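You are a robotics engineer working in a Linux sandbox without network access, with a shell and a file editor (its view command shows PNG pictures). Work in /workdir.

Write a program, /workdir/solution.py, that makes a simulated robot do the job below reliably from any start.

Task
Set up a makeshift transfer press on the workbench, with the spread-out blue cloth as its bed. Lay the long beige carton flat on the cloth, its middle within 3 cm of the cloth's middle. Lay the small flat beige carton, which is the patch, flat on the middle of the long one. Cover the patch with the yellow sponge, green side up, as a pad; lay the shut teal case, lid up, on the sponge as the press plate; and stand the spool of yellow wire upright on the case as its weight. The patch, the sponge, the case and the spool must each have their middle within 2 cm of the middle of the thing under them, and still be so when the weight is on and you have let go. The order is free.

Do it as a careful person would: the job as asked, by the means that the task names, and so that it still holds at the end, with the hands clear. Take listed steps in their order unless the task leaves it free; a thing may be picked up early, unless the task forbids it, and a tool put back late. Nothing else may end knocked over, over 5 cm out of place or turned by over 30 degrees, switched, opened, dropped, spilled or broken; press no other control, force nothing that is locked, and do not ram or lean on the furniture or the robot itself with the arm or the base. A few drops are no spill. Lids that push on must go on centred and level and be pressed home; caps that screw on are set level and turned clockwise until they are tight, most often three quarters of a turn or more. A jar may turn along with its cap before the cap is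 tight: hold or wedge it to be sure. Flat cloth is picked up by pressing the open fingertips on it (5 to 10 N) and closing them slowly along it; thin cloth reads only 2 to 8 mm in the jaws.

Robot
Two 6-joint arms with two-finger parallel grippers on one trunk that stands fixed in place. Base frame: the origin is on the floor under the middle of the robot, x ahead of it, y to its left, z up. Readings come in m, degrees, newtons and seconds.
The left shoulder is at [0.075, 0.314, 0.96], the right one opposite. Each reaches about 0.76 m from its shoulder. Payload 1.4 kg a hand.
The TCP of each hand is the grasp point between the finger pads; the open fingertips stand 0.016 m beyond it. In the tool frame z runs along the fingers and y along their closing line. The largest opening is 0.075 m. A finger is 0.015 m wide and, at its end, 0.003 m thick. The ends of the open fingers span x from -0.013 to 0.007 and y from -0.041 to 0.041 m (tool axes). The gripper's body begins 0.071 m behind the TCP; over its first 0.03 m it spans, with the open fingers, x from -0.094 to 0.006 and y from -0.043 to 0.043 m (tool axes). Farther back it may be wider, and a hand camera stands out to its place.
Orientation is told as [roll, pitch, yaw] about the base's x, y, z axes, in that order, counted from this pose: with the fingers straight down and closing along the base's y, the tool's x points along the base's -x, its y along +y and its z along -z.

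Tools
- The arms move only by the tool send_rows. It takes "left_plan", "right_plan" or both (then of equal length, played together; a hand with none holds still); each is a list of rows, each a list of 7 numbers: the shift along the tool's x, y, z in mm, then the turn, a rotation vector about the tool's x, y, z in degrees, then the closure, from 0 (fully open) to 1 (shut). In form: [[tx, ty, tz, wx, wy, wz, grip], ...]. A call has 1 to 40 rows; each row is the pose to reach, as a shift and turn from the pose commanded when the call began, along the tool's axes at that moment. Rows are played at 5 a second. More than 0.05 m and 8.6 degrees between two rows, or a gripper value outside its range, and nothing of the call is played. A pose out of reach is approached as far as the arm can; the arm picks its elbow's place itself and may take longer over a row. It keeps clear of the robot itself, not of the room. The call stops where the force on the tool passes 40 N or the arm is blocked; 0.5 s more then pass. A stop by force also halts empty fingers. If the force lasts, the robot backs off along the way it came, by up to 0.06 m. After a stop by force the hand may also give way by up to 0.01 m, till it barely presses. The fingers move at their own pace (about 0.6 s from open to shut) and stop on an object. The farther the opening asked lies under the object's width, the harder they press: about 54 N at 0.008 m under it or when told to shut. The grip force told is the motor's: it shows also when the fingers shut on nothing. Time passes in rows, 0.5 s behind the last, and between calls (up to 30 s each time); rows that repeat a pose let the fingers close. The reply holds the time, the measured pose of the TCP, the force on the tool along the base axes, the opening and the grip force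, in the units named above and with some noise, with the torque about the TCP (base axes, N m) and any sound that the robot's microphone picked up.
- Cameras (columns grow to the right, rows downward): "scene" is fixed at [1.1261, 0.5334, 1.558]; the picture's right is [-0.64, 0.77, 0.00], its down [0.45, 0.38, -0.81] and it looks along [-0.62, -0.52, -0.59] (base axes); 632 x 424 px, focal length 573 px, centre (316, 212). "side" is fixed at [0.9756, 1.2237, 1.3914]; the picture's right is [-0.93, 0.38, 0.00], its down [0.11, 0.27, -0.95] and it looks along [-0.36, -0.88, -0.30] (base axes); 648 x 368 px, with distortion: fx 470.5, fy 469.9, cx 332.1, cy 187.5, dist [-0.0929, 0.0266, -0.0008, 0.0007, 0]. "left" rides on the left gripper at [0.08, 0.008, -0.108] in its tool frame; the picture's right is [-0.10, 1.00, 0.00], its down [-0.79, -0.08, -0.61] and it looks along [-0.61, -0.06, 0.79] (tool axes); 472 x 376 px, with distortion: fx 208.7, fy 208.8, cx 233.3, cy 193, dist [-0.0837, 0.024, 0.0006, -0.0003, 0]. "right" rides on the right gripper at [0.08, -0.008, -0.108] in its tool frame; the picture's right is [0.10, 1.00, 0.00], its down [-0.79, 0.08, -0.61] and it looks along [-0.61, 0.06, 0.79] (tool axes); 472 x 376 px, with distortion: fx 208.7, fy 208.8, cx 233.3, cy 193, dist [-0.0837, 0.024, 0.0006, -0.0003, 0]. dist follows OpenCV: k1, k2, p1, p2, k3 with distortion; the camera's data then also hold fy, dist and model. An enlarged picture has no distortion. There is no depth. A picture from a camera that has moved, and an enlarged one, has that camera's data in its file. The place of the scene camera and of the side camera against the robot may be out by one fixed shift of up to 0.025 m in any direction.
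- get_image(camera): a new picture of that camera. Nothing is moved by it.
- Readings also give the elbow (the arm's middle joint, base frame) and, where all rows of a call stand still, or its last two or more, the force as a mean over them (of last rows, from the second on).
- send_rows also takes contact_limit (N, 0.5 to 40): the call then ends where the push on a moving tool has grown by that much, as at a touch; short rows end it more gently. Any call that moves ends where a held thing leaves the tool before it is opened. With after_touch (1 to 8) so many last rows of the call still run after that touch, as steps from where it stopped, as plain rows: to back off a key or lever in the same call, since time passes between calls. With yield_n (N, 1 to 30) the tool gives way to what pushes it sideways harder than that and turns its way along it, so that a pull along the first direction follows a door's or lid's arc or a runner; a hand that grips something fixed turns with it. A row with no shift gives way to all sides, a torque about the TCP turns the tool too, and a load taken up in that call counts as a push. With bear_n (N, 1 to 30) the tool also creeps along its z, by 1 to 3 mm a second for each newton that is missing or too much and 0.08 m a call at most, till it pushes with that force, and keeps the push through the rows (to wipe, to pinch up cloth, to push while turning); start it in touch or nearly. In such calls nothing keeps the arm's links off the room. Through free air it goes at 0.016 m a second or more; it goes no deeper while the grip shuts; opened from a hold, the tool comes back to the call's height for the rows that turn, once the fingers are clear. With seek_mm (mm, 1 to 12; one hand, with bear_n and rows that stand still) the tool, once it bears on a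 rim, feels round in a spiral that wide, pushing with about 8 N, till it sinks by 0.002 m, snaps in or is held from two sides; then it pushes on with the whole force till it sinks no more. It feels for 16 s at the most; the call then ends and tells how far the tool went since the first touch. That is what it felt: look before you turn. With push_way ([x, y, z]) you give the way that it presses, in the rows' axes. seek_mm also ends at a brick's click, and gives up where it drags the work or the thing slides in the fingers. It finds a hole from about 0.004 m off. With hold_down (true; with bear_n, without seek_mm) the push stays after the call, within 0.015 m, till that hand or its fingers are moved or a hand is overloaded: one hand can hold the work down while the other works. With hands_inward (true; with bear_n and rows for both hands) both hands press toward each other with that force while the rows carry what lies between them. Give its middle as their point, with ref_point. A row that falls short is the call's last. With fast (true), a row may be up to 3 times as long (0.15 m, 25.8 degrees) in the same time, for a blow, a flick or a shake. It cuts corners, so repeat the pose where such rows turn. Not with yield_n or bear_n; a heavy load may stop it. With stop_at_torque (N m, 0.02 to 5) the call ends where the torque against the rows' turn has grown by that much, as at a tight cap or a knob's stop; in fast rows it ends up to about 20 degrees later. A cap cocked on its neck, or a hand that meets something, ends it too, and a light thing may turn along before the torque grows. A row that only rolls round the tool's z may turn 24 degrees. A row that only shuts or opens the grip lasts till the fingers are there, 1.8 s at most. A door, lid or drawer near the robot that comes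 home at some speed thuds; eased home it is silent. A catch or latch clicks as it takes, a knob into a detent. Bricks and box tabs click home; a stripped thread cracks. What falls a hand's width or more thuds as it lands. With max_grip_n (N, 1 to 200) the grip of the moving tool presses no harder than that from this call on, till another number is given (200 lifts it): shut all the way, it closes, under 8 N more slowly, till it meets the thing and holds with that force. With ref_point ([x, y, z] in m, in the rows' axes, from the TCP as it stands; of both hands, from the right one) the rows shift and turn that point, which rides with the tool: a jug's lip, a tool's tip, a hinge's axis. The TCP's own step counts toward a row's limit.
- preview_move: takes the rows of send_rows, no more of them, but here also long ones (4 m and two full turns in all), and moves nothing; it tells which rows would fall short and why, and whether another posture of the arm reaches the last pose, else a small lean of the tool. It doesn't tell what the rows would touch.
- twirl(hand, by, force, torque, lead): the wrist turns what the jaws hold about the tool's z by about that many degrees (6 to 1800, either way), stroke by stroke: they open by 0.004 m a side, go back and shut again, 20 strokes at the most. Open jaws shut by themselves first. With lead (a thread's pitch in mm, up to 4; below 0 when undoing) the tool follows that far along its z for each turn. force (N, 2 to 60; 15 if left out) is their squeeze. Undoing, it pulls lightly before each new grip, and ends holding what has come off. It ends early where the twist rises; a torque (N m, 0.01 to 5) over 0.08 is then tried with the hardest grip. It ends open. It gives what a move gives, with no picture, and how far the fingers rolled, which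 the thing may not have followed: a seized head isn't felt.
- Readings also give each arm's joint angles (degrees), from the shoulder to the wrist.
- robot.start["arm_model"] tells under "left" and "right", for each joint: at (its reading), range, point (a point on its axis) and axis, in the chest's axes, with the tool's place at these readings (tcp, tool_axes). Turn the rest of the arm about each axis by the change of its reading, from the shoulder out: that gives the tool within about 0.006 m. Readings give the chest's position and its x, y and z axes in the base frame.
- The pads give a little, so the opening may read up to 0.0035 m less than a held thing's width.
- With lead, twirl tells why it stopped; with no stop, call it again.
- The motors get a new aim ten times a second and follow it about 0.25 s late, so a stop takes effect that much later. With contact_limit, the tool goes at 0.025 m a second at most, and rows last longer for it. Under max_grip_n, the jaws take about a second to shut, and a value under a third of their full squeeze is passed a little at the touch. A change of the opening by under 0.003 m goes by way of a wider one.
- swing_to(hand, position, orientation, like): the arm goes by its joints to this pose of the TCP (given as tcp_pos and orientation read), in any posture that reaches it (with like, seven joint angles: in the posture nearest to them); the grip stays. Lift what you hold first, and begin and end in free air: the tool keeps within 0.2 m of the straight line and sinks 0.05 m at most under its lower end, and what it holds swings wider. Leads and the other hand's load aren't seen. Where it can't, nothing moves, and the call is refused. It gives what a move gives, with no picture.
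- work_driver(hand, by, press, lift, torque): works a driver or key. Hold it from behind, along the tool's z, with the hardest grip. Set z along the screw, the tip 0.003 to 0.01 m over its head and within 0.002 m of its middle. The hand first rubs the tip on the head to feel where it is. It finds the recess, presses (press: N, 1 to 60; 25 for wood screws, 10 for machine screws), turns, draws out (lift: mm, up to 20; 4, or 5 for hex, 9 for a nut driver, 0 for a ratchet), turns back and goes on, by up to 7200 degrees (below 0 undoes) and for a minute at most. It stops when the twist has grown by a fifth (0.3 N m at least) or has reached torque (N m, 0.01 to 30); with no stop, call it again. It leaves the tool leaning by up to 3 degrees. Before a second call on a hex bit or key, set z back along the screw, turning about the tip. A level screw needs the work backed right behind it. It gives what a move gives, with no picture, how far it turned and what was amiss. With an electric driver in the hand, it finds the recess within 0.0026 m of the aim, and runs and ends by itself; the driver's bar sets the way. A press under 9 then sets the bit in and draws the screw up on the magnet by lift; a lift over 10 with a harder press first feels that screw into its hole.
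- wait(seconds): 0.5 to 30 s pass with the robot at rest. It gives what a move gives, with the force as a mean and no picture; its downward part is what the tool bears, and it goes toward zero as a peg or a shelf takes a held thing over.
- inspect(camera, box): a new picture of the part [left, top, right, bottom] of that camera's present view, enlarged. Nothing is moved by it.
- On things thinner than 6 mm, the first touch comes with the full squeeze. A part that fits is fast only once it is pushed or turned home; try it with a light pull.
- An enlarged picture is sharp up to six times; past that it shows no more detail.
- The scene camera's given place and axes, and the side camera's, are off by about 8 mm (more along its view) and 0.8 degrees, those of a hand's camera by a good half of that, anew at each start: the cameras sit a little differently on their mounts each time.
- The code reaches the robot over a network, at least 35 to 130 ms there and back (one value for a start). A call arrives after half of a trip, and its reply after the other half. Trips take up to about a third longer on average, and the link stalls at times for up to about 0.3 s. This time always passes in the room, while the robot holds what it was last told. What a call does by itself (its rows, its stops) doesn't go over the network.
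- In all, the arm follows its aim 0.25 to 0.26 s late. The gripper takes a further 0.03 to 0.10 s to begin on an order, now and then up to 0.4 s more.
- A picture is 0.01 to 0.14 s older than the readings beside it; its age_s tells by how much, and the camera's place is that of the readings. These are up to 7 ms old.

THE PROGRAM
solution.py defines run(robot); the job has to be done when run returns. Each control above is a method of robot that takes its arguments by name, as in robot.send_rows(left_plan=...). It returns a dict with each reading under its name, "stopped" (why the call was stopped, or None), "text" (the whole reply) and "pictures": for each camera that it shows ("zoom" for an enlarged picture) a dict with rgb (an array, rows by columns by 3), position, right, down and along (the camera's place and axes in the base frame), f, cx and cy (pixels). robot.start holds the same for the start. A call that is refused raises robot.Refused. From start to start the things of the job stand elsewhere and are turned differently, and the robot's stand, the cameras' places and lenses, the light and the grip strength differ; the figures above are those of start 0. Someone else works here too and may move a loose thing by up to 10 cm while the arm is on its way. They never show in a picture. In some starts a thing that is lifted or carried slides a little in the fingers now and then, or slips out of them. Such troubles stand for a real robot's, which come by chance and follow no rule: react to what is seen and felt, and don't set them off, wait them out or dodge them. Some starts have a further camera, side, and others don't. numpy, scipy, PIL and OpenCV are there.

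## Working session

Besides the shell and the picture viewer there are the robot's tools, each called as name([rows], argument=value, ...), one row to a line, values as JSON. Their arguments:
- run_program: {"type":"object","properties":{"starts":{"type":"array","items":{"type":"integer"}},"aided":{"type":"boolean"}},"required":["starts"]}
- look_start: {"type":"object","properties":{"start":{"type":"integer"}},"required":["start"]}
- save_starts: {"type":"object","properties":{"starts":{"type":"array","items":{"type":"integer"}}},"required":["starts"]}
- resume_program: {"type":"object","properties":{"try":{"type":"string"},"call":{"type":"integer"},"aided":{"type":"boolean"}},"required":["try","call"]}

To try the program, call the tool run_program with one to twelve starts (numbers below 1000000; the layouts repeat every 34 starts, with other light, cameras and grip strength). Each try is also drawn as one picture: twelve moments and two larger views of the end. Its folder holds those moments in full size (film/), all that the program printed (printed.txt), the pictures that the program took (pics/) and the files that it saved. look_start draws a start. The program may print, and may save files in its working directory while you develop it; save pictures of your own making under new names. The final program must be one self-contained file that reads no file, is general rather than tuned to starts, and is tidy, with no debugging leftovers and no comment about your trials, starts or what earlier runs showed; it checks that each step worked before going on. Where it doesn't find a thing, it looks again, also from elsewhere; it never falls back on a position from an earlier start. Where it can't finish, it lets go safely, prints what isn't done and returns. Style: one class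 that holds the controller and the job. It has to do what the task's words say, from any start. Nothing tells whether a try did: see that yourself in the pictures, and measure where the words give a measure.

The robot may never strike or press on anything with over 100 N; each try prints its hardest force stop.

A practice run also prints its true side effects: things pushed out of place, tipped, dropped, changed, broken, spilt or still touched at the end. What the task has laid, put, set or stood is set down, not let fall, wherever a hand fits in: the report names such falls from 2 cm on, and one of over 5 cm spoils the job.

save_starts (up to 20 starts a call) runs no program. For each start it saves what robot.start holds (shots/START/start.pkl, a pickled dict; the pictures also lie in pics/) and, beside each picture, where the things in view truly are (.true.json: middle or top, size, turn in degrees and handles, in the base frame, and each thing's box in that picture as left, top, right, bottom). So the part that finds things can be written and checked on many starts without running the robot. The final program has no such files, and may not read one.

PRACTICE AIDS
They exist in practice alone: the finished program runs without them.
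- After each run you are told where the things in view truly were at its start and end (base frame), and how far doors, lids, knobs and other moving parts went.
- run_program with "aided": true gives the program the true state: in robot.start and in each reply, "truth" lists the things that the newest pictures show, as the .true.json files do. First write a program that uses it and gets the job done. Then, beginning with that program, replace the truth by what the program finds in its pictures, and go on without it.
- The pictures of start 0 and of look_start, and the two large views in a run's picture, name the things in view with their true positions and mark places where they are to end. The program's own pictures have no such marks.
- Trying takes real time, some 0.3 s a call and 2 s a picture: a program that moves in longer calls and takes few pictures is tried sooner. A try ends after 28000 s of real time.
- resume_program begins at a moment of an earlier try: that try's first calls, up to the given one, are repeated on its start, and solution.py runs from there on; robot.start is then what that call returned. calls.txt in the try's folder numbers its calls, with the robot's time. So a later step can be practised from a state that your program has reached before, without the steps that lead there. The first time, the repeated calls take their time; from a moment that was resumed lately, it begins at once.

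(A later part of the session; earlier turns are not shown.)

```bash
cd /workdir; mkdir -p dev; cat > dev/summ.py <<'E'
import pickle,json,glob,numpy as np
from PIL import Image, ImageDraw
for s in range(40):
    d=pickle.load(open(f'shots/{s}/start.pkl','rb'))
    T={}
    for f in glob.glob(f'shots/{s}/pics/*.true.json'):
        for t in json.load(open(f))['things']: T[t['name']]=t
    sc=d['pictures']['scene']
    print(s, list(d['pictures']), 'L',d['left_tcp_pos'],'R',d['right_tcp_pos'],'chest',d['chest position'],'cam',sc['position'],sc['rgb'].shape,sc['f'], sc.get('dist'))
    for n in sorted(T):
        t=T[n]
        print('    ',n,t['centre'],t.get('size'),t.get('yaw'),t.get('top_z'),t.get('foot_top_z'))
for k in range(0,40,10):
  for half in range(1):
    M=Image.new('RGB',(660*3,440*4))
    for i in range(10):
        d=pickle.load(open(f'shots/{k+i}/start.pkl','rb'))
        im=Image.fromarray(d['pictures']['scene']['rgb']); ImageDraw.Draw(im).text((5,5),str(k+i),fill=(255,0,0))
        M.paste(im,((i%3)*660,(i//3)*440))
    M.save(f'dev/m{k}.png')
E
python3 dev/summ.py
```

```text
0 ['scene', 'right', 'left', 'side'] L [0.2967, 0.5646, 0.8878] R [0.3974, -0.2975, 0.8842] chest [0.0001, 0.0, 0.96] cam [1.1261 0.5334 1.558 ] (424, 632, 3) 573.4 None
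     bit case lid [0.327, 0.122, 0.921] [0.05, 0.07, 0.01] 135.0 None [0.916, 0.926]
     bits carton [0.378, 0.233, 0.906] [0.03, 0.042, 0.012] 50.0 None [0.9, 0.912]
     microfibre cloth [0.526, 0.004, 0.903] None None 0.906 None
     small yellow wire spool [0.672, -0.164, 0.92] [0.056, 0.056, 0.04] -128.0 None [0.9, 0.94]
     sponge [0.788, -0.185, 0.916] None None 0.932 None
     teal bit case [0.327, 0.122, 0.908] [0.05, 0.07, 0.016] 135.0 None [0.9, 0.916]
     test leads carton [0.544, 0.354, 0.908] [0.049, 0.168, 0.016] 135.0 None [0.9, 0.916]
1 ['scene', 'right', 'left', 'side'] L [0.4963, 0.3013, 0.8856] R [0.4941, -0.2992, 1.0339] chest [-0.0, 0.0001, 0.9601] cam [ 1.2385 -0.1474  1.4987] (424, 632, 3) 524.5 None
     bit case lid [0.445, 0.155, 0.921] [0.05, 0.07, 0.01] 90.0 None [0.916, 0.926]
     bits carton [0.556, 0.14, 0.906] [0.03, 0.042, 0.012] -70.0 None [0.9, 0.912]
     microfibre cloth [0.474, -0.069, 0.903] None None 0.906 None
     right steel bench drawer [0.721, 0.016, 0.778] None None None None
     small yellow wire spool [0.73, -0.289, 0.92] [0.056, 0.056, 0.04] -61.0 None [0.9, 0.94]
     sponge [0.481, -0.404, 0.916] None None 0.932 None
     teal bit case [0.445, 0.155, 0.908] [0.05, 0.07, 0.016] 90.0 None [0.9, 0.916]
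     test leads carton [0.741, 0.067, 0.908] [0.049, 0.168, 0.016] 90.0 None [0.9, 0.916]
2 ['scene', 'right', 'left', 'side'] L [0.3056, 0.2979, 1.0328] R [0.2379, -0.4612, 1.0343] chest [-0.0001, -0.0, 0.9603] cam [1.0402 0.3959 1.4828] (424, 632, 3) 518.3 None
     bit case lid [0.463, 0.055, 0.921] [0.05, 0.07, 0.01] 90.0 None [0.916, 0.926]
     bits carton [0.559, 0.043, 0.906] [0.03, 0.042, 0.012] 20.0 None [0.9, 0.912]
     microfibre cloth [0.474, -0.169, 0.903] None None 0.906 None
     small yellow wire spool [0.717, -0.323, 0.92] [0.056, 0.056, 0.04] 107.0 None [0.9, 0.94]
     sponge [0.405, -0.496, 0.916] None None 0.932 None
     teal bit case [0.463, 0.055, 0.908] [0.05, 0.07, 0.016] 90.0 None [0.9, 0.916]
     test leads carton [0.685, 0.03, 0.908] [0.049, 0.168, 0.016] 90.0 None [0.9, 0.916]
3 ['scene', 'right', 'left', 'side'] L [0.4982, 0.2991, 0.8847] R [0.4935, -0.2993, 1.0365] chest [0.0001, -0.0001, 0.9601] cam [1.3132 0.1687 1.9215] (424, 632, 3) 582.5 None
     bit case lid [0.423, 0.155, 0.921] [0.05, 0.07, 0.01] 90.0 None [0.916, 0.926]
     bits carton [0.546, 0.199, 0.906] [0.03, 0.042, 0.012] 96.0 None [0.9, 0.912]
     microfibre cloth [0.474, -0.069, 0.903] None None 0.906 None
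     right steel bench drawer [0.721, 0.016, 0.778] None None None None
     small yellow wire spool [0.701, -0.38, 0.92] [0.056, 0.056, 0.04] -52.0 None [0.9, 0.94]
     sponge [0.418, -0.368, 0.916] None None 0.932 None
     teal bit case [0.423, 0.155, 0.908] [0.05, 0.07, 0.016] 90.0 None [0.9, 0.916]
     test leads carton [0.698, 0.131, 0.908] [0.049, 0.168, 0.016] 90.0 None [0.9, 0.916]
4 ['scene', 'right', 'left', 'side'] L [0.394, 0.3, 0.8899] R [0.3978, -0.2996, 0.8844] chest [-0.0002, -0.0001, 0.9601] cam [0.8494 0.5176 1.7265] (424, 632, 3) 434.7 None
     bit case lid [0.349, 0.073, 0.921] [0.05, 0.07, 0.01] 135.0 None [0.916, 0.926]
     bits carton [0.443, 0.201, 0.906] [0.03, 0.042, 0.012] -168.0 None [0.9, 0.912]
     microfibre cloth [0.526, -0.067, 0.903] None None 0.906 None
     pliers [0.771, 0.295, 0.908] [0.173, 0.04, 0.016] 165.0 None [0.898, 0.917]
     right steel bench drawer [0.64, 0.167, 0.778] None None None None
     small yellow wire spool [0.806, -0.133, 0.92] [0.056, 0.056, 0.04] 143.0 None [0.9, 0.94]
     sponge [0.676, -0.315, 0.916] None None 0.932 None
     teal bit case [0.349, 0.073, 0.908] [0.05, 0.07, 0.016] 135.0 None [0.9, 0.916]
     test leads carton [0.609, 0.317, 0.908] [0.049, 0.168, 0.016] 135.0 None [0.9, 0.916]
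5 ['scene', 'right', 'left', 'side'] L [0.3971, 0.2997, 0.886] R [0.3064, -0.3001, 0.8842] chest [-0.0, -0.0, 0.96] cam [ 1.3335 -0.1013  1.5083] (424, 632, 3) 555.7 None
     bit case lid [0.572, 0.155, 0.921] [0.05, 0.07, 0.01] 90.0 None [0.916, 0.926]
     bits carton [0.646, 0.122, 0.906] [0.03, 0.042, 0.012] -90.0 None [0.9, 0.912]
     microfibre cloth [0.574, -0.069, 0.903] None None 0.906 None
     small yellow wire spool [0.75, -0.33, 0.92] [0.056, 0.056, 0.04] 97.0 None [0.9, 0.94]
     sponge [0.559, -0.344, 0.916] None None 0.932 None
     teal bit case [0.572, 0.155, 0.908] [0.05, 0.07, 0.016] 90.0 None [0.9, 0.916]
     test leads carton [0.83, 0.187, 0.908] [0.049, 0.168, 0.016] 90.0 None [0.9, 0.916]
6 ['scene', 'right', 'left', 'side'] L [0.3062, 0.2982, 1.0289] R [0.4978, -0.299, 1.036] chest [-0.0001, -0.0001, 0.96] cam [ 1.176  -0.2942  1.5054] (424, 632, 3) 528.8 None
     bit case lid [0.49, 0.155, 0.921] [0.05, 0.07, 0.01] 90.0 None [0.916, 0.926]
     bits carton [0.692, 0.084, 0.906] [0.03, 0.042, 0.012] 98.0 None [0.9, 0.912]
     microfibre cloth [0.474, -0.069, 0.903] None None 0.906 None
     small yellow wire spool [0.706, -0.321, 0.92] [0.056, 0.056, 0.04] -97.0 None [0.9, 0.94]
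     sponge [0.568, -0.377, 0.916] None None 0.932 None
     teal bit case [0.49, 0.155, 0.908] [0.05, 0.07, 0.016] 90.0 None [0.9, 0.916]
     test leads carton [0.708, 0.165, 0.908] [0.049, 0.168, 0.016] 90.0 None [0.9, 0.916]
7 ['scene', 'right', 'left', 'side'] L [0.3965, 0.3027, 0.885] R [0.3064, -0.3001, 0.8848] chest [-0.0, -0.0001, 0.96] cam [ 0.9635 -0.1545  1.7135] (424, 632, 3) 499.8 None
     bit case lid [0.427, 0.155, 0.921] [0.05, 0.07, 0.01] 90.0 None [0.916, 0.926]
     bits carton [0.5, 0.195, 0.906] [0.03, 0.042, 0.012] 152.0 None [0.9, 0.912]
     microfibre cloth [0.524, -0.069, 0.903] None None 0.906 None
     small yellow wire spool [0.649, -0.3, 0.92] [0.056, 0.056, 0.04] -113.0 None [0.9, 0.94]
     sponge [0.576, -0.392, 0.916] None None 0.932 None
     teal bit case [0.427, 0.155, 0.908] [0.05, 0.07, 0.016] 90.0 None [0.9, 0.916]
     test leads carton [0.667, 0.19, 0.908] [0.049, 0.168, 0.016] 90.0 None [0.9, 0.916]
8 ['scene', 'right', 'left', 'side'] L [0.3033, 0.301, 1.0327] R [0.4968, -0.3039, 1.0366] chest [0.0, -0.0001, 0.9601] cam [ 1.1692 -0.086   1.5247] (424, 632, 3) 540.1 None
     bit case lid [0.419, 0.155, 0.921] [0.05, 0.07, 0.01] 90.0 None [0.916, 0.926]
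     bits carton [0.511, 0.136, 0.906] [0.03, 0.042, 0.012] -115.0 None [0.9, 0.912]
     microfibre cloth [0.474, -0.069, 0.903] None None 0.906 None
     small yellow wire spool [0.575, -0.285, 0.92] [0.056, 0.056, 0.04] -149.0 None [0.9, 0.94]
     sponge [0.445, -0.386, 0.916] None None 0.932 None
     teal bit case [0.419, 0.155, 0.908] [0.05, 0.07, 0.016] 90.0 None [0.9, 0.916]
     test leads carton [0.671, 0.162, 0.908] [0.049, 0.168, 0.016] 90.0 None [0.9, 0.916]
9 ['scene', 'right', 'left', 'side'] L [0.3029, 0.3005, 1.0326] R [0.2367, -0.4621, 1.0337] chest [0.0002, 0.0001, 0.96] cam [1.1972 0.2862 1.5956] (424, 632, 3) 502.5 None
     bit case lid [0.447, -0.145, 0.921] [0.05, 0.07, 0.01] 90.0 None [0.916, 0.926]
     bits carton [0.543, -0.17, 0.906] [0.03, 0.042, 0.012] -28.0 None [0.9, 0.912]
     microfibre cloth [0.474, -0.369, 0.903] None None 0.906 None
     small yellow wire spool [0.662, -0.707, 0.92] [0.056, 0.056, 0.04] 59.0 None [0.9, 0.94]
     sponge [0.503, -0.675, 0.916] None None 0.932 None
     teal bit case [0.447, -0.145, 0.908] [0.05, 0.07, 0.016] 90.0 None [0.9, 0.916]
     test leads carton [0.758, -0.146, 0.908] [0.049, 0.168, 0.016] 90.0 None [0.9, 0.916]
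10 ['scene', 'right', 'left', 'side'] L [0.3985, 0.2995, 0.8847] R [0.3071, -0.3008, 0.8844] chest [0.0001, 0.0, 0.9601] cam [0.9587 0.4841 1.6524] (424, 632, 3) 442.3 None
     bit case lid [0.576, 0.155, 0.921] [0.05, 0.07, 0.01] 90.0 None [0.916, 0.926]
     bits carton [0.683, 0.195, 0.906] [0.03, 0.042, 0.012] 78.0 None [0.9, 0.912]
     microfibre cloth [0.574, -0.069, 0.903] None None 0.906 None
     small yellow wire spool [0.82, -0.225, 0.92] [0.056, 0.056, 0.04] -174.0 None [0.9, 0.94]
     sponge [0.515, -0.321, 0.916] None None 0.932 None
     teal bit case [0.576, 0.155, 0.908] [0.05, 0.07, 0.016] 90.0 None [0.9, 0.916]
     test leads carton [0.825, 0.184, 0.908] [0.049, 0.168, 0.016] 90.0 None [0.9, 0.916]
11 ['scene', 'right', 'left', 'side'] L [0.3059, 0.2996, 1.0329] R [0.4966, -0.2989, 1.0358] chest [0.0001, 0.0001, 0.9601] cam [0.8636 0.589  1.5654] (424, 632, 3) 582.5 None
     bit case lid [0.453, 0.155, 0.921] [0.05, 0.07, 0.01] 90.0 None [0.916, 0.926]
     bits carton [0.536, 0.132, 0.906] [0.03, 0.042, 0.012] 45.0 None [0.9, 0.912]
     microfibre cloth [0.474, -0.069, 0.903] None None 0.906 None
     small yellow wire spool [0.75, -0.354, 0.92] [0.056, 0.056, 0.04] -23.0 None [0.9, 0.94]
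     sponge [0.414, -0.314, 0.916] None None 0.932 None
     teal bit case [0.453, 0.155, 0.908] [0.05, 0.07, 0.016] 90.0 None [0.9, 0.916]
     test leads carton [0.668, 0.135, 0.908] [0.049, 0.168, 0.016] 90.0 None [0.9, 0.916]
12 ['scene', 'right', 'left', 'side'] L [0.4987, 0.3016, 0.8883] R [0.4956, -0.3036, 1.0354] chest [-0.0001, -0.0, 0.9601] cam [ 1.0544 -0.226   1.6386] (424, 632, 3) 475.0 None
     bit case lid [0.438, 0.155, 0.921] [0.05, 0.07, 0.01] 90.0 None [0.916, 0.926]
     bits carton [0.532, 0.129, 0.906] [0.03, 0.042, 0.012] 163.0 None [0.9, 0.912]
     microfibre cloth [0.474, -0.069, 0.903] None None 0.906 None
     right steel bench drawer [0.721, 0.016, 0.778] None None None None
     small yellow wire spool [0.69, -0.316, 0.92] [0.056, 0.056, 0.04] -95.0 None [0.9, 0.94]
     sponge [0.381, -0.353, 0.916] None None 0.932 None
     teal bit case [0.438, 0.155, 0.908] [0.05, 0.07, 0.016] 90.0 None [0.9, 0.916]
     test leads carton [0.671, 0.139, 0.908] [0.049, 0.168, 0.016] 90.0 None [0.9, 0.916]
13 ['scene', 'right', 'left', 'side'] L [0.3974, 0.3022, 0.8857] R [0.3065, -0.3017, 0.8844] chest [-0.0, -0.0001, 0.9599] cam [1.0459 0.3117 1.6041] (424, 632, 3) 470.4 None
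     bit case lid [0.484, 0.155, 0.921] [0.05, 0.07, 0.01] 90.0 None [0.916, 0.926]
     bits carton [0.572, 0.138, 0.906] [0.03, 0.042, 0.012] 141.0 None [0.9, 0.912]
     microfibre cloth [0.574, -0.069, 0.903] None None 0.906 None
     small yellow wire spool [0.708, -0.325, 0.92] [0.056, 0.056, 0.04] -30.0 None [0.9, 0.94]
     sponge [0.51, -0.316, 0.916] None None 0.932 None
     teal bit case [0.484, 0.155, 0.908] [0.05, 0.07, 0.016] 90.0 None [0.9, 0.916]
     test leads carton [0.694, 0.196, 0.908] [0.049, 0.168, 0.016] 90.0 None [0.9, 0.916]
14 ['scene', 'right', 'left', 'side'] L [0.3032, 0.2983, 1.0319] R [0.4973, -0.2993, 1.0362] chest [-0.0001, -0.0, 0.9601] cam [0.9494 0.3705 1.6848] (424, 632, 3) 465.1 None
     bit case lid [0.414, 0.155, 0.921] [0.05, 0.07, 0.01] 90.0 None [0.916, 0.926]
     bits carton [0.519, 0.129, 0.906] [0.03, 0.042, 0.012] -43.0 None [0.9, 0.912]
     microfibre cloth [0.474, -0.069, 0.903] None None 0.906 None
     small yellow wire spool [0.679, -0.322, 0.92] [0.056, 0.056, 0.04] 134.0 None [0.9, 0.94]
     sponge [0.381, -0.292, 0.916] None None 0.932 None
     teal bit case [0.414, 0.155, 0.908] [0.05, 0.07, 0.016] 90.0 None [0.9, 0.916]
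     test leads carton [0.769, 0.167, 0.908] [0.049, 0.168, 0.016] 90.0 None [0.9, 0.916]
15 ['scene', 'right', 'left', 'side'] L [0.2406, 0.3127, 0.8737] R [0.3062, -0.3022, 0.8843] chest [0.0001, -0.0, 0.96] cam [0.8904 0.5744 1.6273] (424, 632, 3) 435.5 None
     bit case lid [0.497, 0.155, 0.921] [0.05, 0.07, 0.01] 90.0 None [0.916, 0.926]
     bits carton [0.57, 0.187, 0.906] [0.03, 0.042, 0.012] -77.0 None [0.9, 0.912]
     microfibre cloth [0.524, -0.069, 0.903] None None 0.906 None
     small yellow wire spool [0.647, -0.394, 0.92] [0.056, 0.056, 0.04] -23.0 None [0.9, 0.94]
     sponge [0.445, -0.384, 0.916] None None 0.932 None
     teal bit case [0.497, 0.155, 0.908] [0.05, 0.07, 0.016] 90.0 None [0.9, 0.916]
     test leads carton [0.806, 0.189, 0.908] [0.049, 0.168, 0.016] 90.0 None [0.9, 0.916]
16 ['scene', 'right', 'left', 'side'] L [0.4979, 0.3022, 0.8841] R [0.4966, -0.2993, 1.0357] chest [-0.0002, -0.0, 0.9599] cam [ 1.1858 -0.2199  1.9504] (424, 632, 3) 582.5 None
     bit case lid [0.39, 0.155, 0.921] [0.05, 0.07, 0.01] 90.0 None [0.916, 0.926]
     bits carton [0.507, 0.185, 0.906] [0.03, 0.042, 0.012] 156.0 None [0.9, 0.912]
     microfibre cloth [0.474, -0.069, 0.903] None None 0.906 None
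     right steel bench drawer [0.721, 0.016, 0.778] None None None None
     small yellow wire spool [0.467, -0.283, 0.92] [0.056, 0.056, 0.04] 125.0 None [0.9, 0.94]
     sponge [0.495, -0.405, 0.916] None None 0.932 None
     teal bit case [0.39, 0.155, 0.908] [0.05, 0.07, 0.016] 90.0 None [0.9, 0.916]
     test leads carton [0.646, 0.146, 0.908] [0.049, 0.168, 0.016] 90.0 None [0.9, 0.916]
17 ['scene', 'right', 'left', 'side'] L [0.3983, 0.3008, 0.885] R [0.3023, -0.3026, 0.8842] chest [-0.0001, 0.0, 0.9602] cam [0.9356 0.2966 1.7329] (424, 632, 3) 439.4 None
     bit case lid [0.478, 0.155, 0.921] [0.05, 0.07, 0.01] 90.0 None [0.916, 0.926]
     bits carton [0.551, 0.149, 0.906] [0.03, 0.042, 0.012] -137.0 None [0.9, 0.912]
     microfibre cloth [0.574, -0.069, 0.903] None None 0.906 None
     small yellow wire spool [0.737, -0.387, 0.92] [0.056, 0.056, 0.04] 163.0 None [0.9, 0.94]
     sponge [0.611, -0.372, 0.916] None None 0.932 None
     teal bit case [0.478, 0.155, 0.908] [0.05, 0.07, 0.016] 90.0 None [0.9, 0.916]
     test leads carton [0.705, 0.19, 0.908] [0.049, 0.168, 0.016] 90.0 None [0.9, 0.916]
18 ['scene', 'right', 'left', 'side'] L [0.3949, 0.3026, 0.8878] R [0.3071, -0.2997, 0.8845] chest [-0.0, 0.0001, 0.9599] cam [ 1.1311 -0.0063  1.7189] (424, 632, 3) 434.0 None
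     bit case lid [0.485, 0.105, 0.921] [0.05, 0.07, 0.01] 90.0 None [0.916, 0.926]
     bits carton [0.596, 0.093, 0.906] [0.03, 0.042, 0.012] -142.0 None [0.9, 0.912]
     microfibre cloth [0.524, -0.119, 0.903] None None 0.906 None
     small yellow wire spool [0.711, -0.432, 0.92] [0.056, 0.056, 0.04] 88.0 None [0.9, 0.94]
     sponge [0.579, -0.439, 0.916] None None 0.932 None
     teal bit case [0.485, 0.105, 0.908] [0.05, 0.07, 0.016] 90.0 None [0.9, 0.916]
     test leads carton [0.818, 0.137, 0.908] [0.049, 0.168, 0.016] 90.0 None [0.9, 0.916]
19 ['scene', 'right', 'left', 'side'] L [0.3063, 0.2998, 1.0278] R [0.4976, -0.3009, 1.0349] chest [0.0, -0.0001, 0.9601] cam [ 1.0232 -0.0585  1.6191] (424, 632, 3) 439.2 None
     bit case lid [0.325, 0.155, 0.921] [0.05, 0.07, 0.01] 90.0 None [0.916, 0.926]
     bits carton [0.405, 0.188, 0.906] [0.03, 0.042, 0.012] -169.0 None [0.9, 0.912]
     insulating tape [0.855, -0.161, 0.909] [0.062, 0.062, 0.019] 90.0 None [0.9, 0.919]
     microfibre cloth [0.474, -0.069, 0.903] None None 0.906 None
     pliers [0.781, 0.014, 0.908] [0.173, 0.04, 0.016] 120.0 None [0.898, 0.917]
     small yellow wire spool [0.601, -0.306, 0.92] [0.056, 0.056, 0.04] 120.0 None [0.9, 0.94]
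< truncated lines 166-169 >
...0.5777 0.5681 1.6486] (424, 632, 3) 487.1 None
     bit case lid [0.522, 0.155, 0.921] [0.05, 0.07, 0.01] 90.0 None [0.916, 0.926]
     bits carton [0.725, 0.192, 0.906] [0.03, 0.042, 0.012] -85.0 None [0.9, 0.912]
     microfibre cloth [0.574, -0.069, 0.903] None None 0.906 None
     small yellow wire spool [0.735, -0.413, 0.92] [0.056, 0.056, 0.04] 179.0 None [0.9, 0.94]
     sponge [0.487, -0.31, 0.916] None None 0.932 None
     teal bit case [0.522, 0.155, 0.908] [0.05, 0.07, 0.016] 90.0 None [0.9, 0.916]
     test leads carton [0.732, 0.137, 0.908] [0.049, 0.168, 0.016] 90.0 None [0.9, 0.916]
21 ['scene', 'right', 'left', 'side'] L [0.3055, 0.2982, 0.8847] R [0.3967, -0.3004, 0.8847] chest [-0.0001, 0.0, 0.9599] cam [0.9186 0.771  1.9989] (424, 632, 3) 568.0 None
     bit case lid [0.337, 0.132, 0.921] [0.05, 0.07, 0.01] 135.0 None [0.916, 0.926]
     bits carton [0.421, 0.181, 0.906] [0.03, 0.042, 0.012] 166.0 None [0.9, 0.912]
     microfibre cloth [0.526, 0.004, 0.903] None None 0.906 None
     right steel bench drawer [0.64, 0.238, 0.778] None None None None
     small yellow wire spool [0.789, -0.139, 0.92] [0.056, 0.056, 0.04] -108.0 None [0.9, 0.94]
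     sponge [0.684, -0.276, 0.916] None None 0.932 None
     teal bit case [0.337, 0.132, 0.908] [0.05, 0.07, 0.016] 135.0 None [0.9, 0.916]
     test leads carton [0.594, 0.397, 0.908] [0.049, 0.168, 0.016] 135.0 None [0.9, 0.916]
22 ['scene', 'right', 'left', 'side'] L [0.3967, 0.2974, 0.8853] R [0.3068, -0.3024, 0.8845] chest [-0.0001, 0.0, 0.9598] cam [0.2021 0.4332 1.6504] (424, 632, 3) 373.6 None
     bit case lid [0.526, 0.105, 0.921] [0.05, 0.07, 0.01] 90.0 None [0.916, 0.926]
     bits carton [0.622, 0.133, 0.906] [0.03, 0.042, 0.012] -28.0 None [0.9, 0.912]
     microfibre cloth [0.524, -0.119, 0.903] None None 0.906 None
     small yellow wire spool [0.715, -0.375, 0.92] [0.056, 0.056, 0.04] 84.0 None [0.9, 0.94]
     sponge [0.641, -0.458, 0.916] None None 0.932 None
     teal bit case [0.526, 0.105, 0.908] [0.05, 0.07, 0.016] 90.0 None [0.9, 0.916]
     test leads carton [0.794, 0.043, 0.908] [0.049, 0.168, 0.016] 90.0 None [0.9, 0.916]
23 ['scene', 'right', 'left', 'side'] L [0.3971, 0.2975, 0.885] R [0.307, -0.3022, 0.8848] chest [0.0002, -0.0001, 0.9602] cam [0.8883 0.3947 1.6364] (424, 632, 3) 456.9 None
     bit case lid [0.478, 0.155, 0.921] [0.05, 0.07, 0.01] 90.0 None [0.916, 0.926]
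     bits carton [0.556, 0.163, 0.906] [0.03, 0.042, 0.012] -31.0 None [0.9, 0.912]
     microfibre cloth [0.524, -0.069, 0.903] None None 0.906 None
     small yellow wire spool [0.635, -0.337, 0.92] [0.056, 0.056, 0.04] 89.0 None [0.9, 0.94]
     sponge [0.513, -0.35, 0.916] None None 0.932 None
     teal bit case [0.478, 0.155, 0.908] [0.05, 0.07, 0.016] 90.0 None [0.9, 0.916]
     test leads carton [0.708, 0.135, 0.908] [0.049, 0.168, 0.016] 90.0 None [0.9, 0.916]
24 ['scene', 'right', 'left', 'side'] L [0.3049, 0.3004, 1.0331] R [0.497, -0.299, 1.036] chest [-0.0, -0.0001, 0.96] cam [ 0.9519 -0.2981  1.7035] (424, 632, 3) 407.7 None
     bit case lid [0.452, 0.155, 0.921] [0.05, 0.07, 0.01] 90.0 None [0.916, 0.926]
     bits carton [0.578, 0.175, 0.906] [0.03, 0.042, 0.012] 84.0 None [0.9, 0.912]
     microfibre cloth [0.474, -0.069, 0.903] None None 0.906 None
     small yellow wire spool [0.724, -0.291, 0.92] [0.056, 0.056, 0.04] 164.0 None [0.9, 0.94]
     sponge [0.602, -0.373, 0.916] None None 0.932 None
     teal bit case [0.452, 0.155, 0.908] [0.05, 0.07, 0.016] 90.0 None [0.9, 0.916]
     test leads carton [0.7, 0.16, 0.908] [0.049, 0.168, 0.016] 90.0 None [0.9, 0.916]
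25 ['scene', 'right', 'left', 'side'] L [0.3053, 0.3022, 1.0283] R [0.4977, -0.3, 1.0361] chest [-0.0001, 0.0001, 0.96] cam [ 1.0351 -0.0076  1.6776] (424, 632, 3) 487.9 None
     bit case lid [0.399, 0.155, 0.921] [0.05, 0.07, 0.01] 90.0 None [0.916, 0.926]
     bits carton [0.489, 0.167, 0.906] [0.03, 0.042, 0.012] -11.0 None [0.9, 0.912]
     microfibre cloth [0.474, -0.069, 0.903] None None 0.906 None
     small yellow wire spool [0.633, -0.36, 0.92] [0.056, 0.056, 0.04] -45.0 None [0.9, 0.94]
     sponge [0.462, -0.352, 0.916] None None 0.932 None
     teal bit case [0.399, 0.155, 0.908] [0.05, 0.07, 0.016] 90.0 None [0.9, 0.916]
     test leads carton [0.656, 0.169, 0.908] [0.049, 0.168, 0.016] 90.0 None [0.9, 0.916]
26 ['scene', 'right', 'left', 'side'] L [0.3063, 0.3001, 1.0328] R [0.2379, -0.462, 1.0343] chest [0.0, 0.0002, 0.96] cam [ 1.1002 -0.3183  1.6518] (424, 632, 3) 501.8 None
     bit case lid [0.45, 0.055, 0.921] [0.05, 0.07, 0.01] 90.0 None [0.916, 0.926]
     bits carton [0.629, 0.037, 0.906] [0.03, 0.042, 0.012] 179.0 None [0.9, 0.912]
     microfibre cloth [0.474, -0.169, 0.903] None None 0.906 None
     small yellow wire spool [0.691, -0.368, 0.92] [0.056, 0.056, 0.04] -149.0 None [0.9, 0.94]
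     sponge [0.358, -0.431, 0.916] None None 0.932 None
     teal bit case [0.45, 0.055, 0.908] [0.05, 0.07, 0.016] 90.0 None [0.9, 0.916]
     test leads carton [0.743, 0.038, 0.908] [0.049, 0.168, 0.016] 90.0 None [0.9, 0.916]
27 ['scene', 'right', 'left', 'side'] L [0.3971, 0.3014, 0.8851] R [0.3062, -0.2999, 0.8845] chest [0.0, 0.0001, 0.9601] cam [ 1.2112 -0.2911  1.4855] (424, 632, 3) 582.5 None
     bit case lid [0.467, 0.155, 0.921] [0.05, 0.07, 0.01] 90.0 None [0.916, 0.926]
     bits carton [0.539, 0.142, 0.906] [0.03, 0.042, 0.012] 2.0 None [0.9, 0.912]
     microfibre cloth [0.524, -0.069, 0.903] None None 0.906 None
     small yellow wire spool [0.652, -0.348, 0.92] [0.056, 0.056, 0.04] 60.0 None [0.9, 0.94]
     sponge [0.464, -0.389, 0.916] None None 0.932 None
     teal bit case [0.467, 0.155, 0.908] [0.05, 0.07, 0.016] 90.0 None [0.9, 0.916]
     test leads carton [0.71, 0.146, 0.908] [0.049, 0.168, 0.016] 90.0 None [0.9, 0.916]
28 ['scene', 'right', 'left', 'side'] L [0.3987, 0.3011, 0.8852] R [0.3069, -0.3026, 0.8842] chest [-0.0001, 0.0001, 0.9602] cam [ 1.2728 -0.1502  1.4993] (424, 632, 3) 551.7 None
     bit case lid [0.497, 0.155, 0.921] [0.05, 0.07, 0.01] 90.0 None [0.916, 0.926]
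     bits carton [0.571, 0.162, 0.906] [0.03, 0.042, 0.012] -25.0 None [0.9, 0.912]
     microfibre cloth [0.524, -0.069, 0.903] None None 0.906 None
     small yellow wire spool [0.788, -0.322, 0.92] [0.056, 0.056, 0.04] -158.0 None [0.9, 0.94]
     sponge [0.572, -0.295, 0.916] None None 0.932 None
     teal bit case [0.497, 0.155, 0.908] [0.05, 0.07, 0.016] 90.0 None [0.9, 0.916]
     test leads carton [0.705, 0.157, 0.908] [0.049, 0.168, 0.016] 90.0 None [0.9, 0.916]
29 ['scene', 'right', 'left', 'side'] L [0.3975, 0.2999, 0.8855] R [0.3063, -0.2976, 0.8845] chest [-0.0002, 0.0, 0.9599] cam [1.2004 0.1093 1.6064] (424, 632, 3) 421.3 None
     bit case lid [0.476, 0.105, 0.921] [0.05, 0.07, 0.01] 90.0 None [0.916, 0.926]
     bits carton [0.655, 0.089, 0.906] [0.03, 0.042, 0.012] -134.0 None [0.9, 0.912]
     microfibre cloth [0.574, -0.119, 0.903] None None 0.906 None
     small yellow wire spool [0.618, -0.42, 0.92] [0.056, 0.056, 0.04] -158.0 None [0.9, 0.94]
     sponge [0.498, -0.405, 0.916] None None 0.932 None
     teal bit case [0.476, 0.105, 0.908] [0.05, 0.07, 0.016] 90.0 None [0.9, 0.916]
     test leads carton [0.816, 0.13, 0.908] [0.049, 0.168, 0.016] 90.0 None [0.9, 0.916]
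30 ['scene', 'right', 'left', 'side'] L [0.3199, 0.5431, 0.8872] R [0.3982, -0.3034, 0.8847] chest [0.0, -0.0, 0.9599] cam [1.3033 0.3737 1.5145] (424, 632, 3) 525.2 None
     bit case lid [0.366, 0.091, 0.921] [0.05, 0.07, 0.01] 135.0 None [0.916, 0.926]
     bits carton [0.421, 0.134, 0.906] [0.03, 0.042, 0.012] 22.0 None [0.9, 0.912]
     microfibre cloth [0.526, -0.067, 0.903] None None 0.906 None
     small yellow wire spool [0.832, -0.235, 0.92] [0.056, 0.056, 0.04] -100.0 None [0.9, 0.94]
     sponge [0.67, -0.231, 0.916] None None 0.932 None
     teal bit case [0.366, 0.091, 0.908] [0.05, 0.07, 0.016] 135.0 None [0.9, 0.916]
     test leads carton [0.594, 0.376, 0.908] [0.049, 0.168, 0.016] 135.0 None [0.9, 0.916]
31 ['scene', 'right', 'left', 'side'] L [0.3059, 0.2988, 1.0326] R [0.4971, -0.2998, 1.036] chest [0.0002, 0.0001, 0.9599] cam [0.9937 0.4745 1.447 ] (424, 632, 3) 462.4 None
     bit case lid [0.416, 0.155, 0.921] [0.05, 0.07, 0.01] 90.0 None [0.916, 0.926]
     bits carton [0.5, 0.131, 0.906] [0.03, 0.042, 0.012] -86.0 None [0.9, 0.912]
     microfibre cloth [0.474, -0.069, 0.903] None None 0.906 None
     small yellow wire spool [0.725, -0.258, 0.92] [0.056, 0.056, 0.04] -58.0 None [0.9, 0.94]
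     sponge [0.504, -0.364, 0.916] None None 0.932 None
     teal bit case [0.416, 0.155, 0.908] [0.05, 0.07, 0.016] 90.0 None [0.9, 0.916]
     test leads carton [0.735, 0.156, 0.908] [0.049, 0.168, 0.016] 90.0 None [0.9, 0.916]
32 ['scene', 'right', 'left', 'side'] L [0.3051, 0.3001, 1.033] R [0.497, -0.3001, 1.035] chest [-0.0002, -0.0, 0.9597] cam [ 1.1031 -0.2414  1.5681] (424, 632, 3) 473.7 None
     bit case lid [0.389, 0.155, 0.921] [0.05, 0.07, 0.01] 90.0 None [0.916, 0.926]
     bits carton [0.526, 0.143, 0.906] [0.03, 0.042, 0.012] -80.0 None [0.9, 0.912]
     microfibre cloth [0.474, -0.069, 0.903] None None 0.906 None
     small yellow wire spool [0.694, -0.262, 0.92] [0.056, 0.056, 0.04] 159.0 None [0.9, 0.94]
     sponge [0.361, -0.336, 0.916] None None 0.932 None
     teal bit case [0.389, 0.155, 0.908] [0.05, 0.07, 0.016] 90.0 None [0.9, 0.916]
     test leads carton [0.666, 0.16, 0.908] [0.049, 0.168, 0.016] 90.0 None [0.9, 0.916]
33 ['scene', 'right', 'left', 'side'] L [0.4974, 0.2978, 0.8847] R [0.4959, -0.2995, 1.0352] chest [0.0002, 0.0001, 0.9602] cam [0.5923 0.4387 1.6972] (424, 632, 3) 466.6 None
     bit case lid [0.486, 0.155, 0.921] [0.05, 0.07, 0.01] 90.0 None [0.916, 0.926]
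     bits carton [0.564, 0.131, 0.906] [0.03, 0.042, 0.012] 52.0 None [0.9, 0.912]
     microfibre cloth [0.474, -0.069, 0.903] None None 0.906 None
     right steel bench drawer [0.721, 0.016, 0.778] None None None None
     small yellow wire spool [0.75, -0.253, 0.92] [0.056, 0.056, 0.04] 157.0 None [0.9, 0.94]
     sponge [0.609, -0.389, 0.916] None None 0.932 None
     teal bit case [0.486, 0.155, 0.908] [0.05, 0.07, 0.016] 90.0 None [0.9, 0.916]
     test leads carton [0.732, 0.135, 0.908] [0.049, 0.168, 0.016] 90.0 None [0.9, 0.916]
34 ['scene', 'right', 'left', 'side'] L [0.2971, 0.5636, 0.8877] R [0.3971, -0.3011, 0.8845] chest [-0.0, -0.0, 0.9599] cam [1.1031 0.2651 1.7249] (424, 632, 3) 548.7 None
     bit case lid [0.327, 0.122, 0.921] [0.05, 0.07, 0.01] 135.0 None [0.916, 0.926]
     bits carton [0.378, 0.233, 0.906] [0.03, 0.042, 0.012] 50.0 None [0.9, 0.912]
     microfibre cloth [0.526, 0.004, 0.903] None None 0.906 None
     small yellow wire spool [0.672, -0.164, 0.92] [0.056, 0.056, 0.04] -128.0 None [0.9, 0.94]
     sponge [0.788, -0.185, 0.916] None None 0.932 None
     teal bit case [0.327, 0.122, 0.908] [0.05, 0.07, 0.016] 135.0 None [0.9, 0.916]
     test leads carton [0.544, 0.354, 0.908] [0.049, 0.168, 0.016] 135.0 None [0.9, 0.916]
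35 ['scene', 'right', 'left', 'side'] L [0.4961, 0.3015, 0.8859] R [0.494, -0.2992, 1.0336] chest [-0.0, 0.0001, 0.96] cam [1.136  0.0653 1.6255] (424, 632, 3) 491.0 None
     bit case lid [0.445, 0.155, 0.921] [0.05, 0.07, 0.01] 90.0 None [0.916, 0.926]
     bits carton [0.556, 0.14, 0.906] [0.03, 0.042, 0.012] -70.0 None [0.9, 0.912]
     microfibre cloth [0.474, -0.069, 0.903] None None 0.906 None
     right steel bench drawer [0.721, 0.016, 0.778] None None None None
     small yellow wire spool [0.73, -0.289, 0.92] [0.056, 0.056, 0.04] -61.0 None [0.9, 0.94]
     sponge [0.481, -0.404, 0.916] None None 0.932 None
     teal bit case [0.445, 0.155, 0.908] [0.05, 0.07, 0.016] 90.0 None [0.9, 0.916]
     test leads carton [0.741, 0.067, 0.908] [0.049, 0.168, 0.016] 90.0 None [0.9, 0.916]
36 ['scene', 'right', 'left', 'side'] L [0.3056, 0.2981, 1.0329] R [0.2369, -0.4627, 1.0345] chest [0.0, 0.0, 0.9599] cam [0.9545 0.1232 1.7508] (424, 632, 3) 429.4 None
     bit case lid [0.463, 0.055, 0.921] [0.05, 0.07, 0.01] 90.0 None [0.916, 0.926]
     bits carton [0.559, 0.043, 0.906] [0.03, 0.042, 0.012] 20.0 None [0.9, 0.912]
     microfibre cloth [0.474, -0.169, 0.903] None None 0.906 None
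     small yellow wire spool [0.717, -0.323, 0.92] [0.056, 0.056, 0.04] 107.0 None [0.9, 0.94]
     sponge [0.405, -0.496, 0.916] None None 0.932 None
     teal bit case [0.463, 0.055, 0.908] [0.05, 0.07, 0.016] 90.0 None [0.9, 0.916]
     test leads carton [0.685, 0.03, 0.908] [0.049, 0.168, 0.016] 90.0 None [0.9, 0.916]
37 ['scene', 'right', 'left', 'side'] L [0.4979, 0.3013, 0.8823] R [0.4936, -0.3035, 1.0365] chest [-0.0002, -0.0, 0.9599] cam [ 1.0513 -0.0852  1.7159] (424, 632, 3) 486.5 None
     bit case lid [0.423, 0.155, 0.921] [0.05, 0.07, 0.01] 90.0 None [0.916, 0.926]
     bits carton [0.546, 0.199, 0.906] [0.03, 0.042, 0.012] 96.0 None [0.9, 0.912]
     microfibre cloth [0.474, -0.069, 0.903] None None 0.906 None
     right steel bench drawer [0.721, 0.016, 0.778] None None None None
     small yellow wire spool [0.701, -0.38, 0.92] [0.056, 0.056, 0.04] -52.0 None [0.9, 0.94]
     sponge [0.418, -0.368, 0.916] None None 0.932 None
     teal bit case [0.423, 0.155, 0.908] [0.05, 0.07, 0.016] 90.0 None [0.9, 0.916]
     test leads carton [0.698, 0.131, 0.908] [0.049, 0.168, 0.016] 90.0 None [0.9, 0.916]
38 ['scene', 'right', 'left', 'side'] L [0.3935, 0.3021, 0.889] R [0.3977, -0.3024, 0.8845] chest [0.0001, -0.0, 0.9601] cam [ 0.2355 -0.5399  1.668 ] (424, 632, 3) 434.6 None
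     bit case lid [0.349, 0.073, 0.921] [0.05, 0.07, 0.01] 135.0 None [0.916, 0.926]
     bits carton [0.443, 0.201, 0.906] [0.03, 0.042, 0.012] -168.0 None [0.9, 0.912]
     microfibre cloth [0.526, -0.067, 0.903] None None 0.906 None
     pliers [0.771, 0.295, 0.908] [0.173, 0.04, 0.016] 165.0 None [0.898, 0.917]
     right steel bench drawer [0.64, 0.167, 0.778] None None None None
     small yellow wire spool [0.806, -0.133, 0.92] [0.056, 0.056, 0.04] 143.0 None [0.9, 0.94]
     sponge [0.676, -0.315, 0.916] None None 0.932 None
     teal bit case [0.349, 0.073, 0.908] [0.05, 0.07, 0.016] 135.0 None [0.9, 0.916]
     test leads carton [0.609, 0.317, 0.908] [0.049, 0.168, 0.016] 135.0 None [0.9, 0.916]
39 ['scene', 'right', 'left', 'side'] L [0.3971, 0.302, 0.8858] R [0.3062, -0.2997, 0.8838] chest [0.0002, 0.0001, 0.9598] cam [1.4704 0.2888 1.8362] (424, 632, 3) 582.5 None
     bit case lid [0.572, 0.155, 0.921] [0.05, 0.07, 0.01] 90.0 None [0.916, 0.926]
     bits carton [0.646, 0.122, 0.906] [0.03, 0.042, 0.012] -90.0 None [0.9, 0.912]
     microfibre cloth [0.574, -0.069, 0.903] None None 0.906 None
     small yellow wire spool [0.75, -0.33, 0.92] [0.056, 0.056, 0.04] 97.0 None [0.9, 0.94]
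     sponge [0.559, -0.344, 0.916] None None 0.932 None
     teal bit case [0.572, 0.155, 0.908] [0.05, 0.07, 0.016] 90.0 None [0.9, 0.916]
     test leads carton [0.83, 0.187, 0.908] [0.049, 0.168, 0.016] 90.0 None [0.9, 0.916]
```

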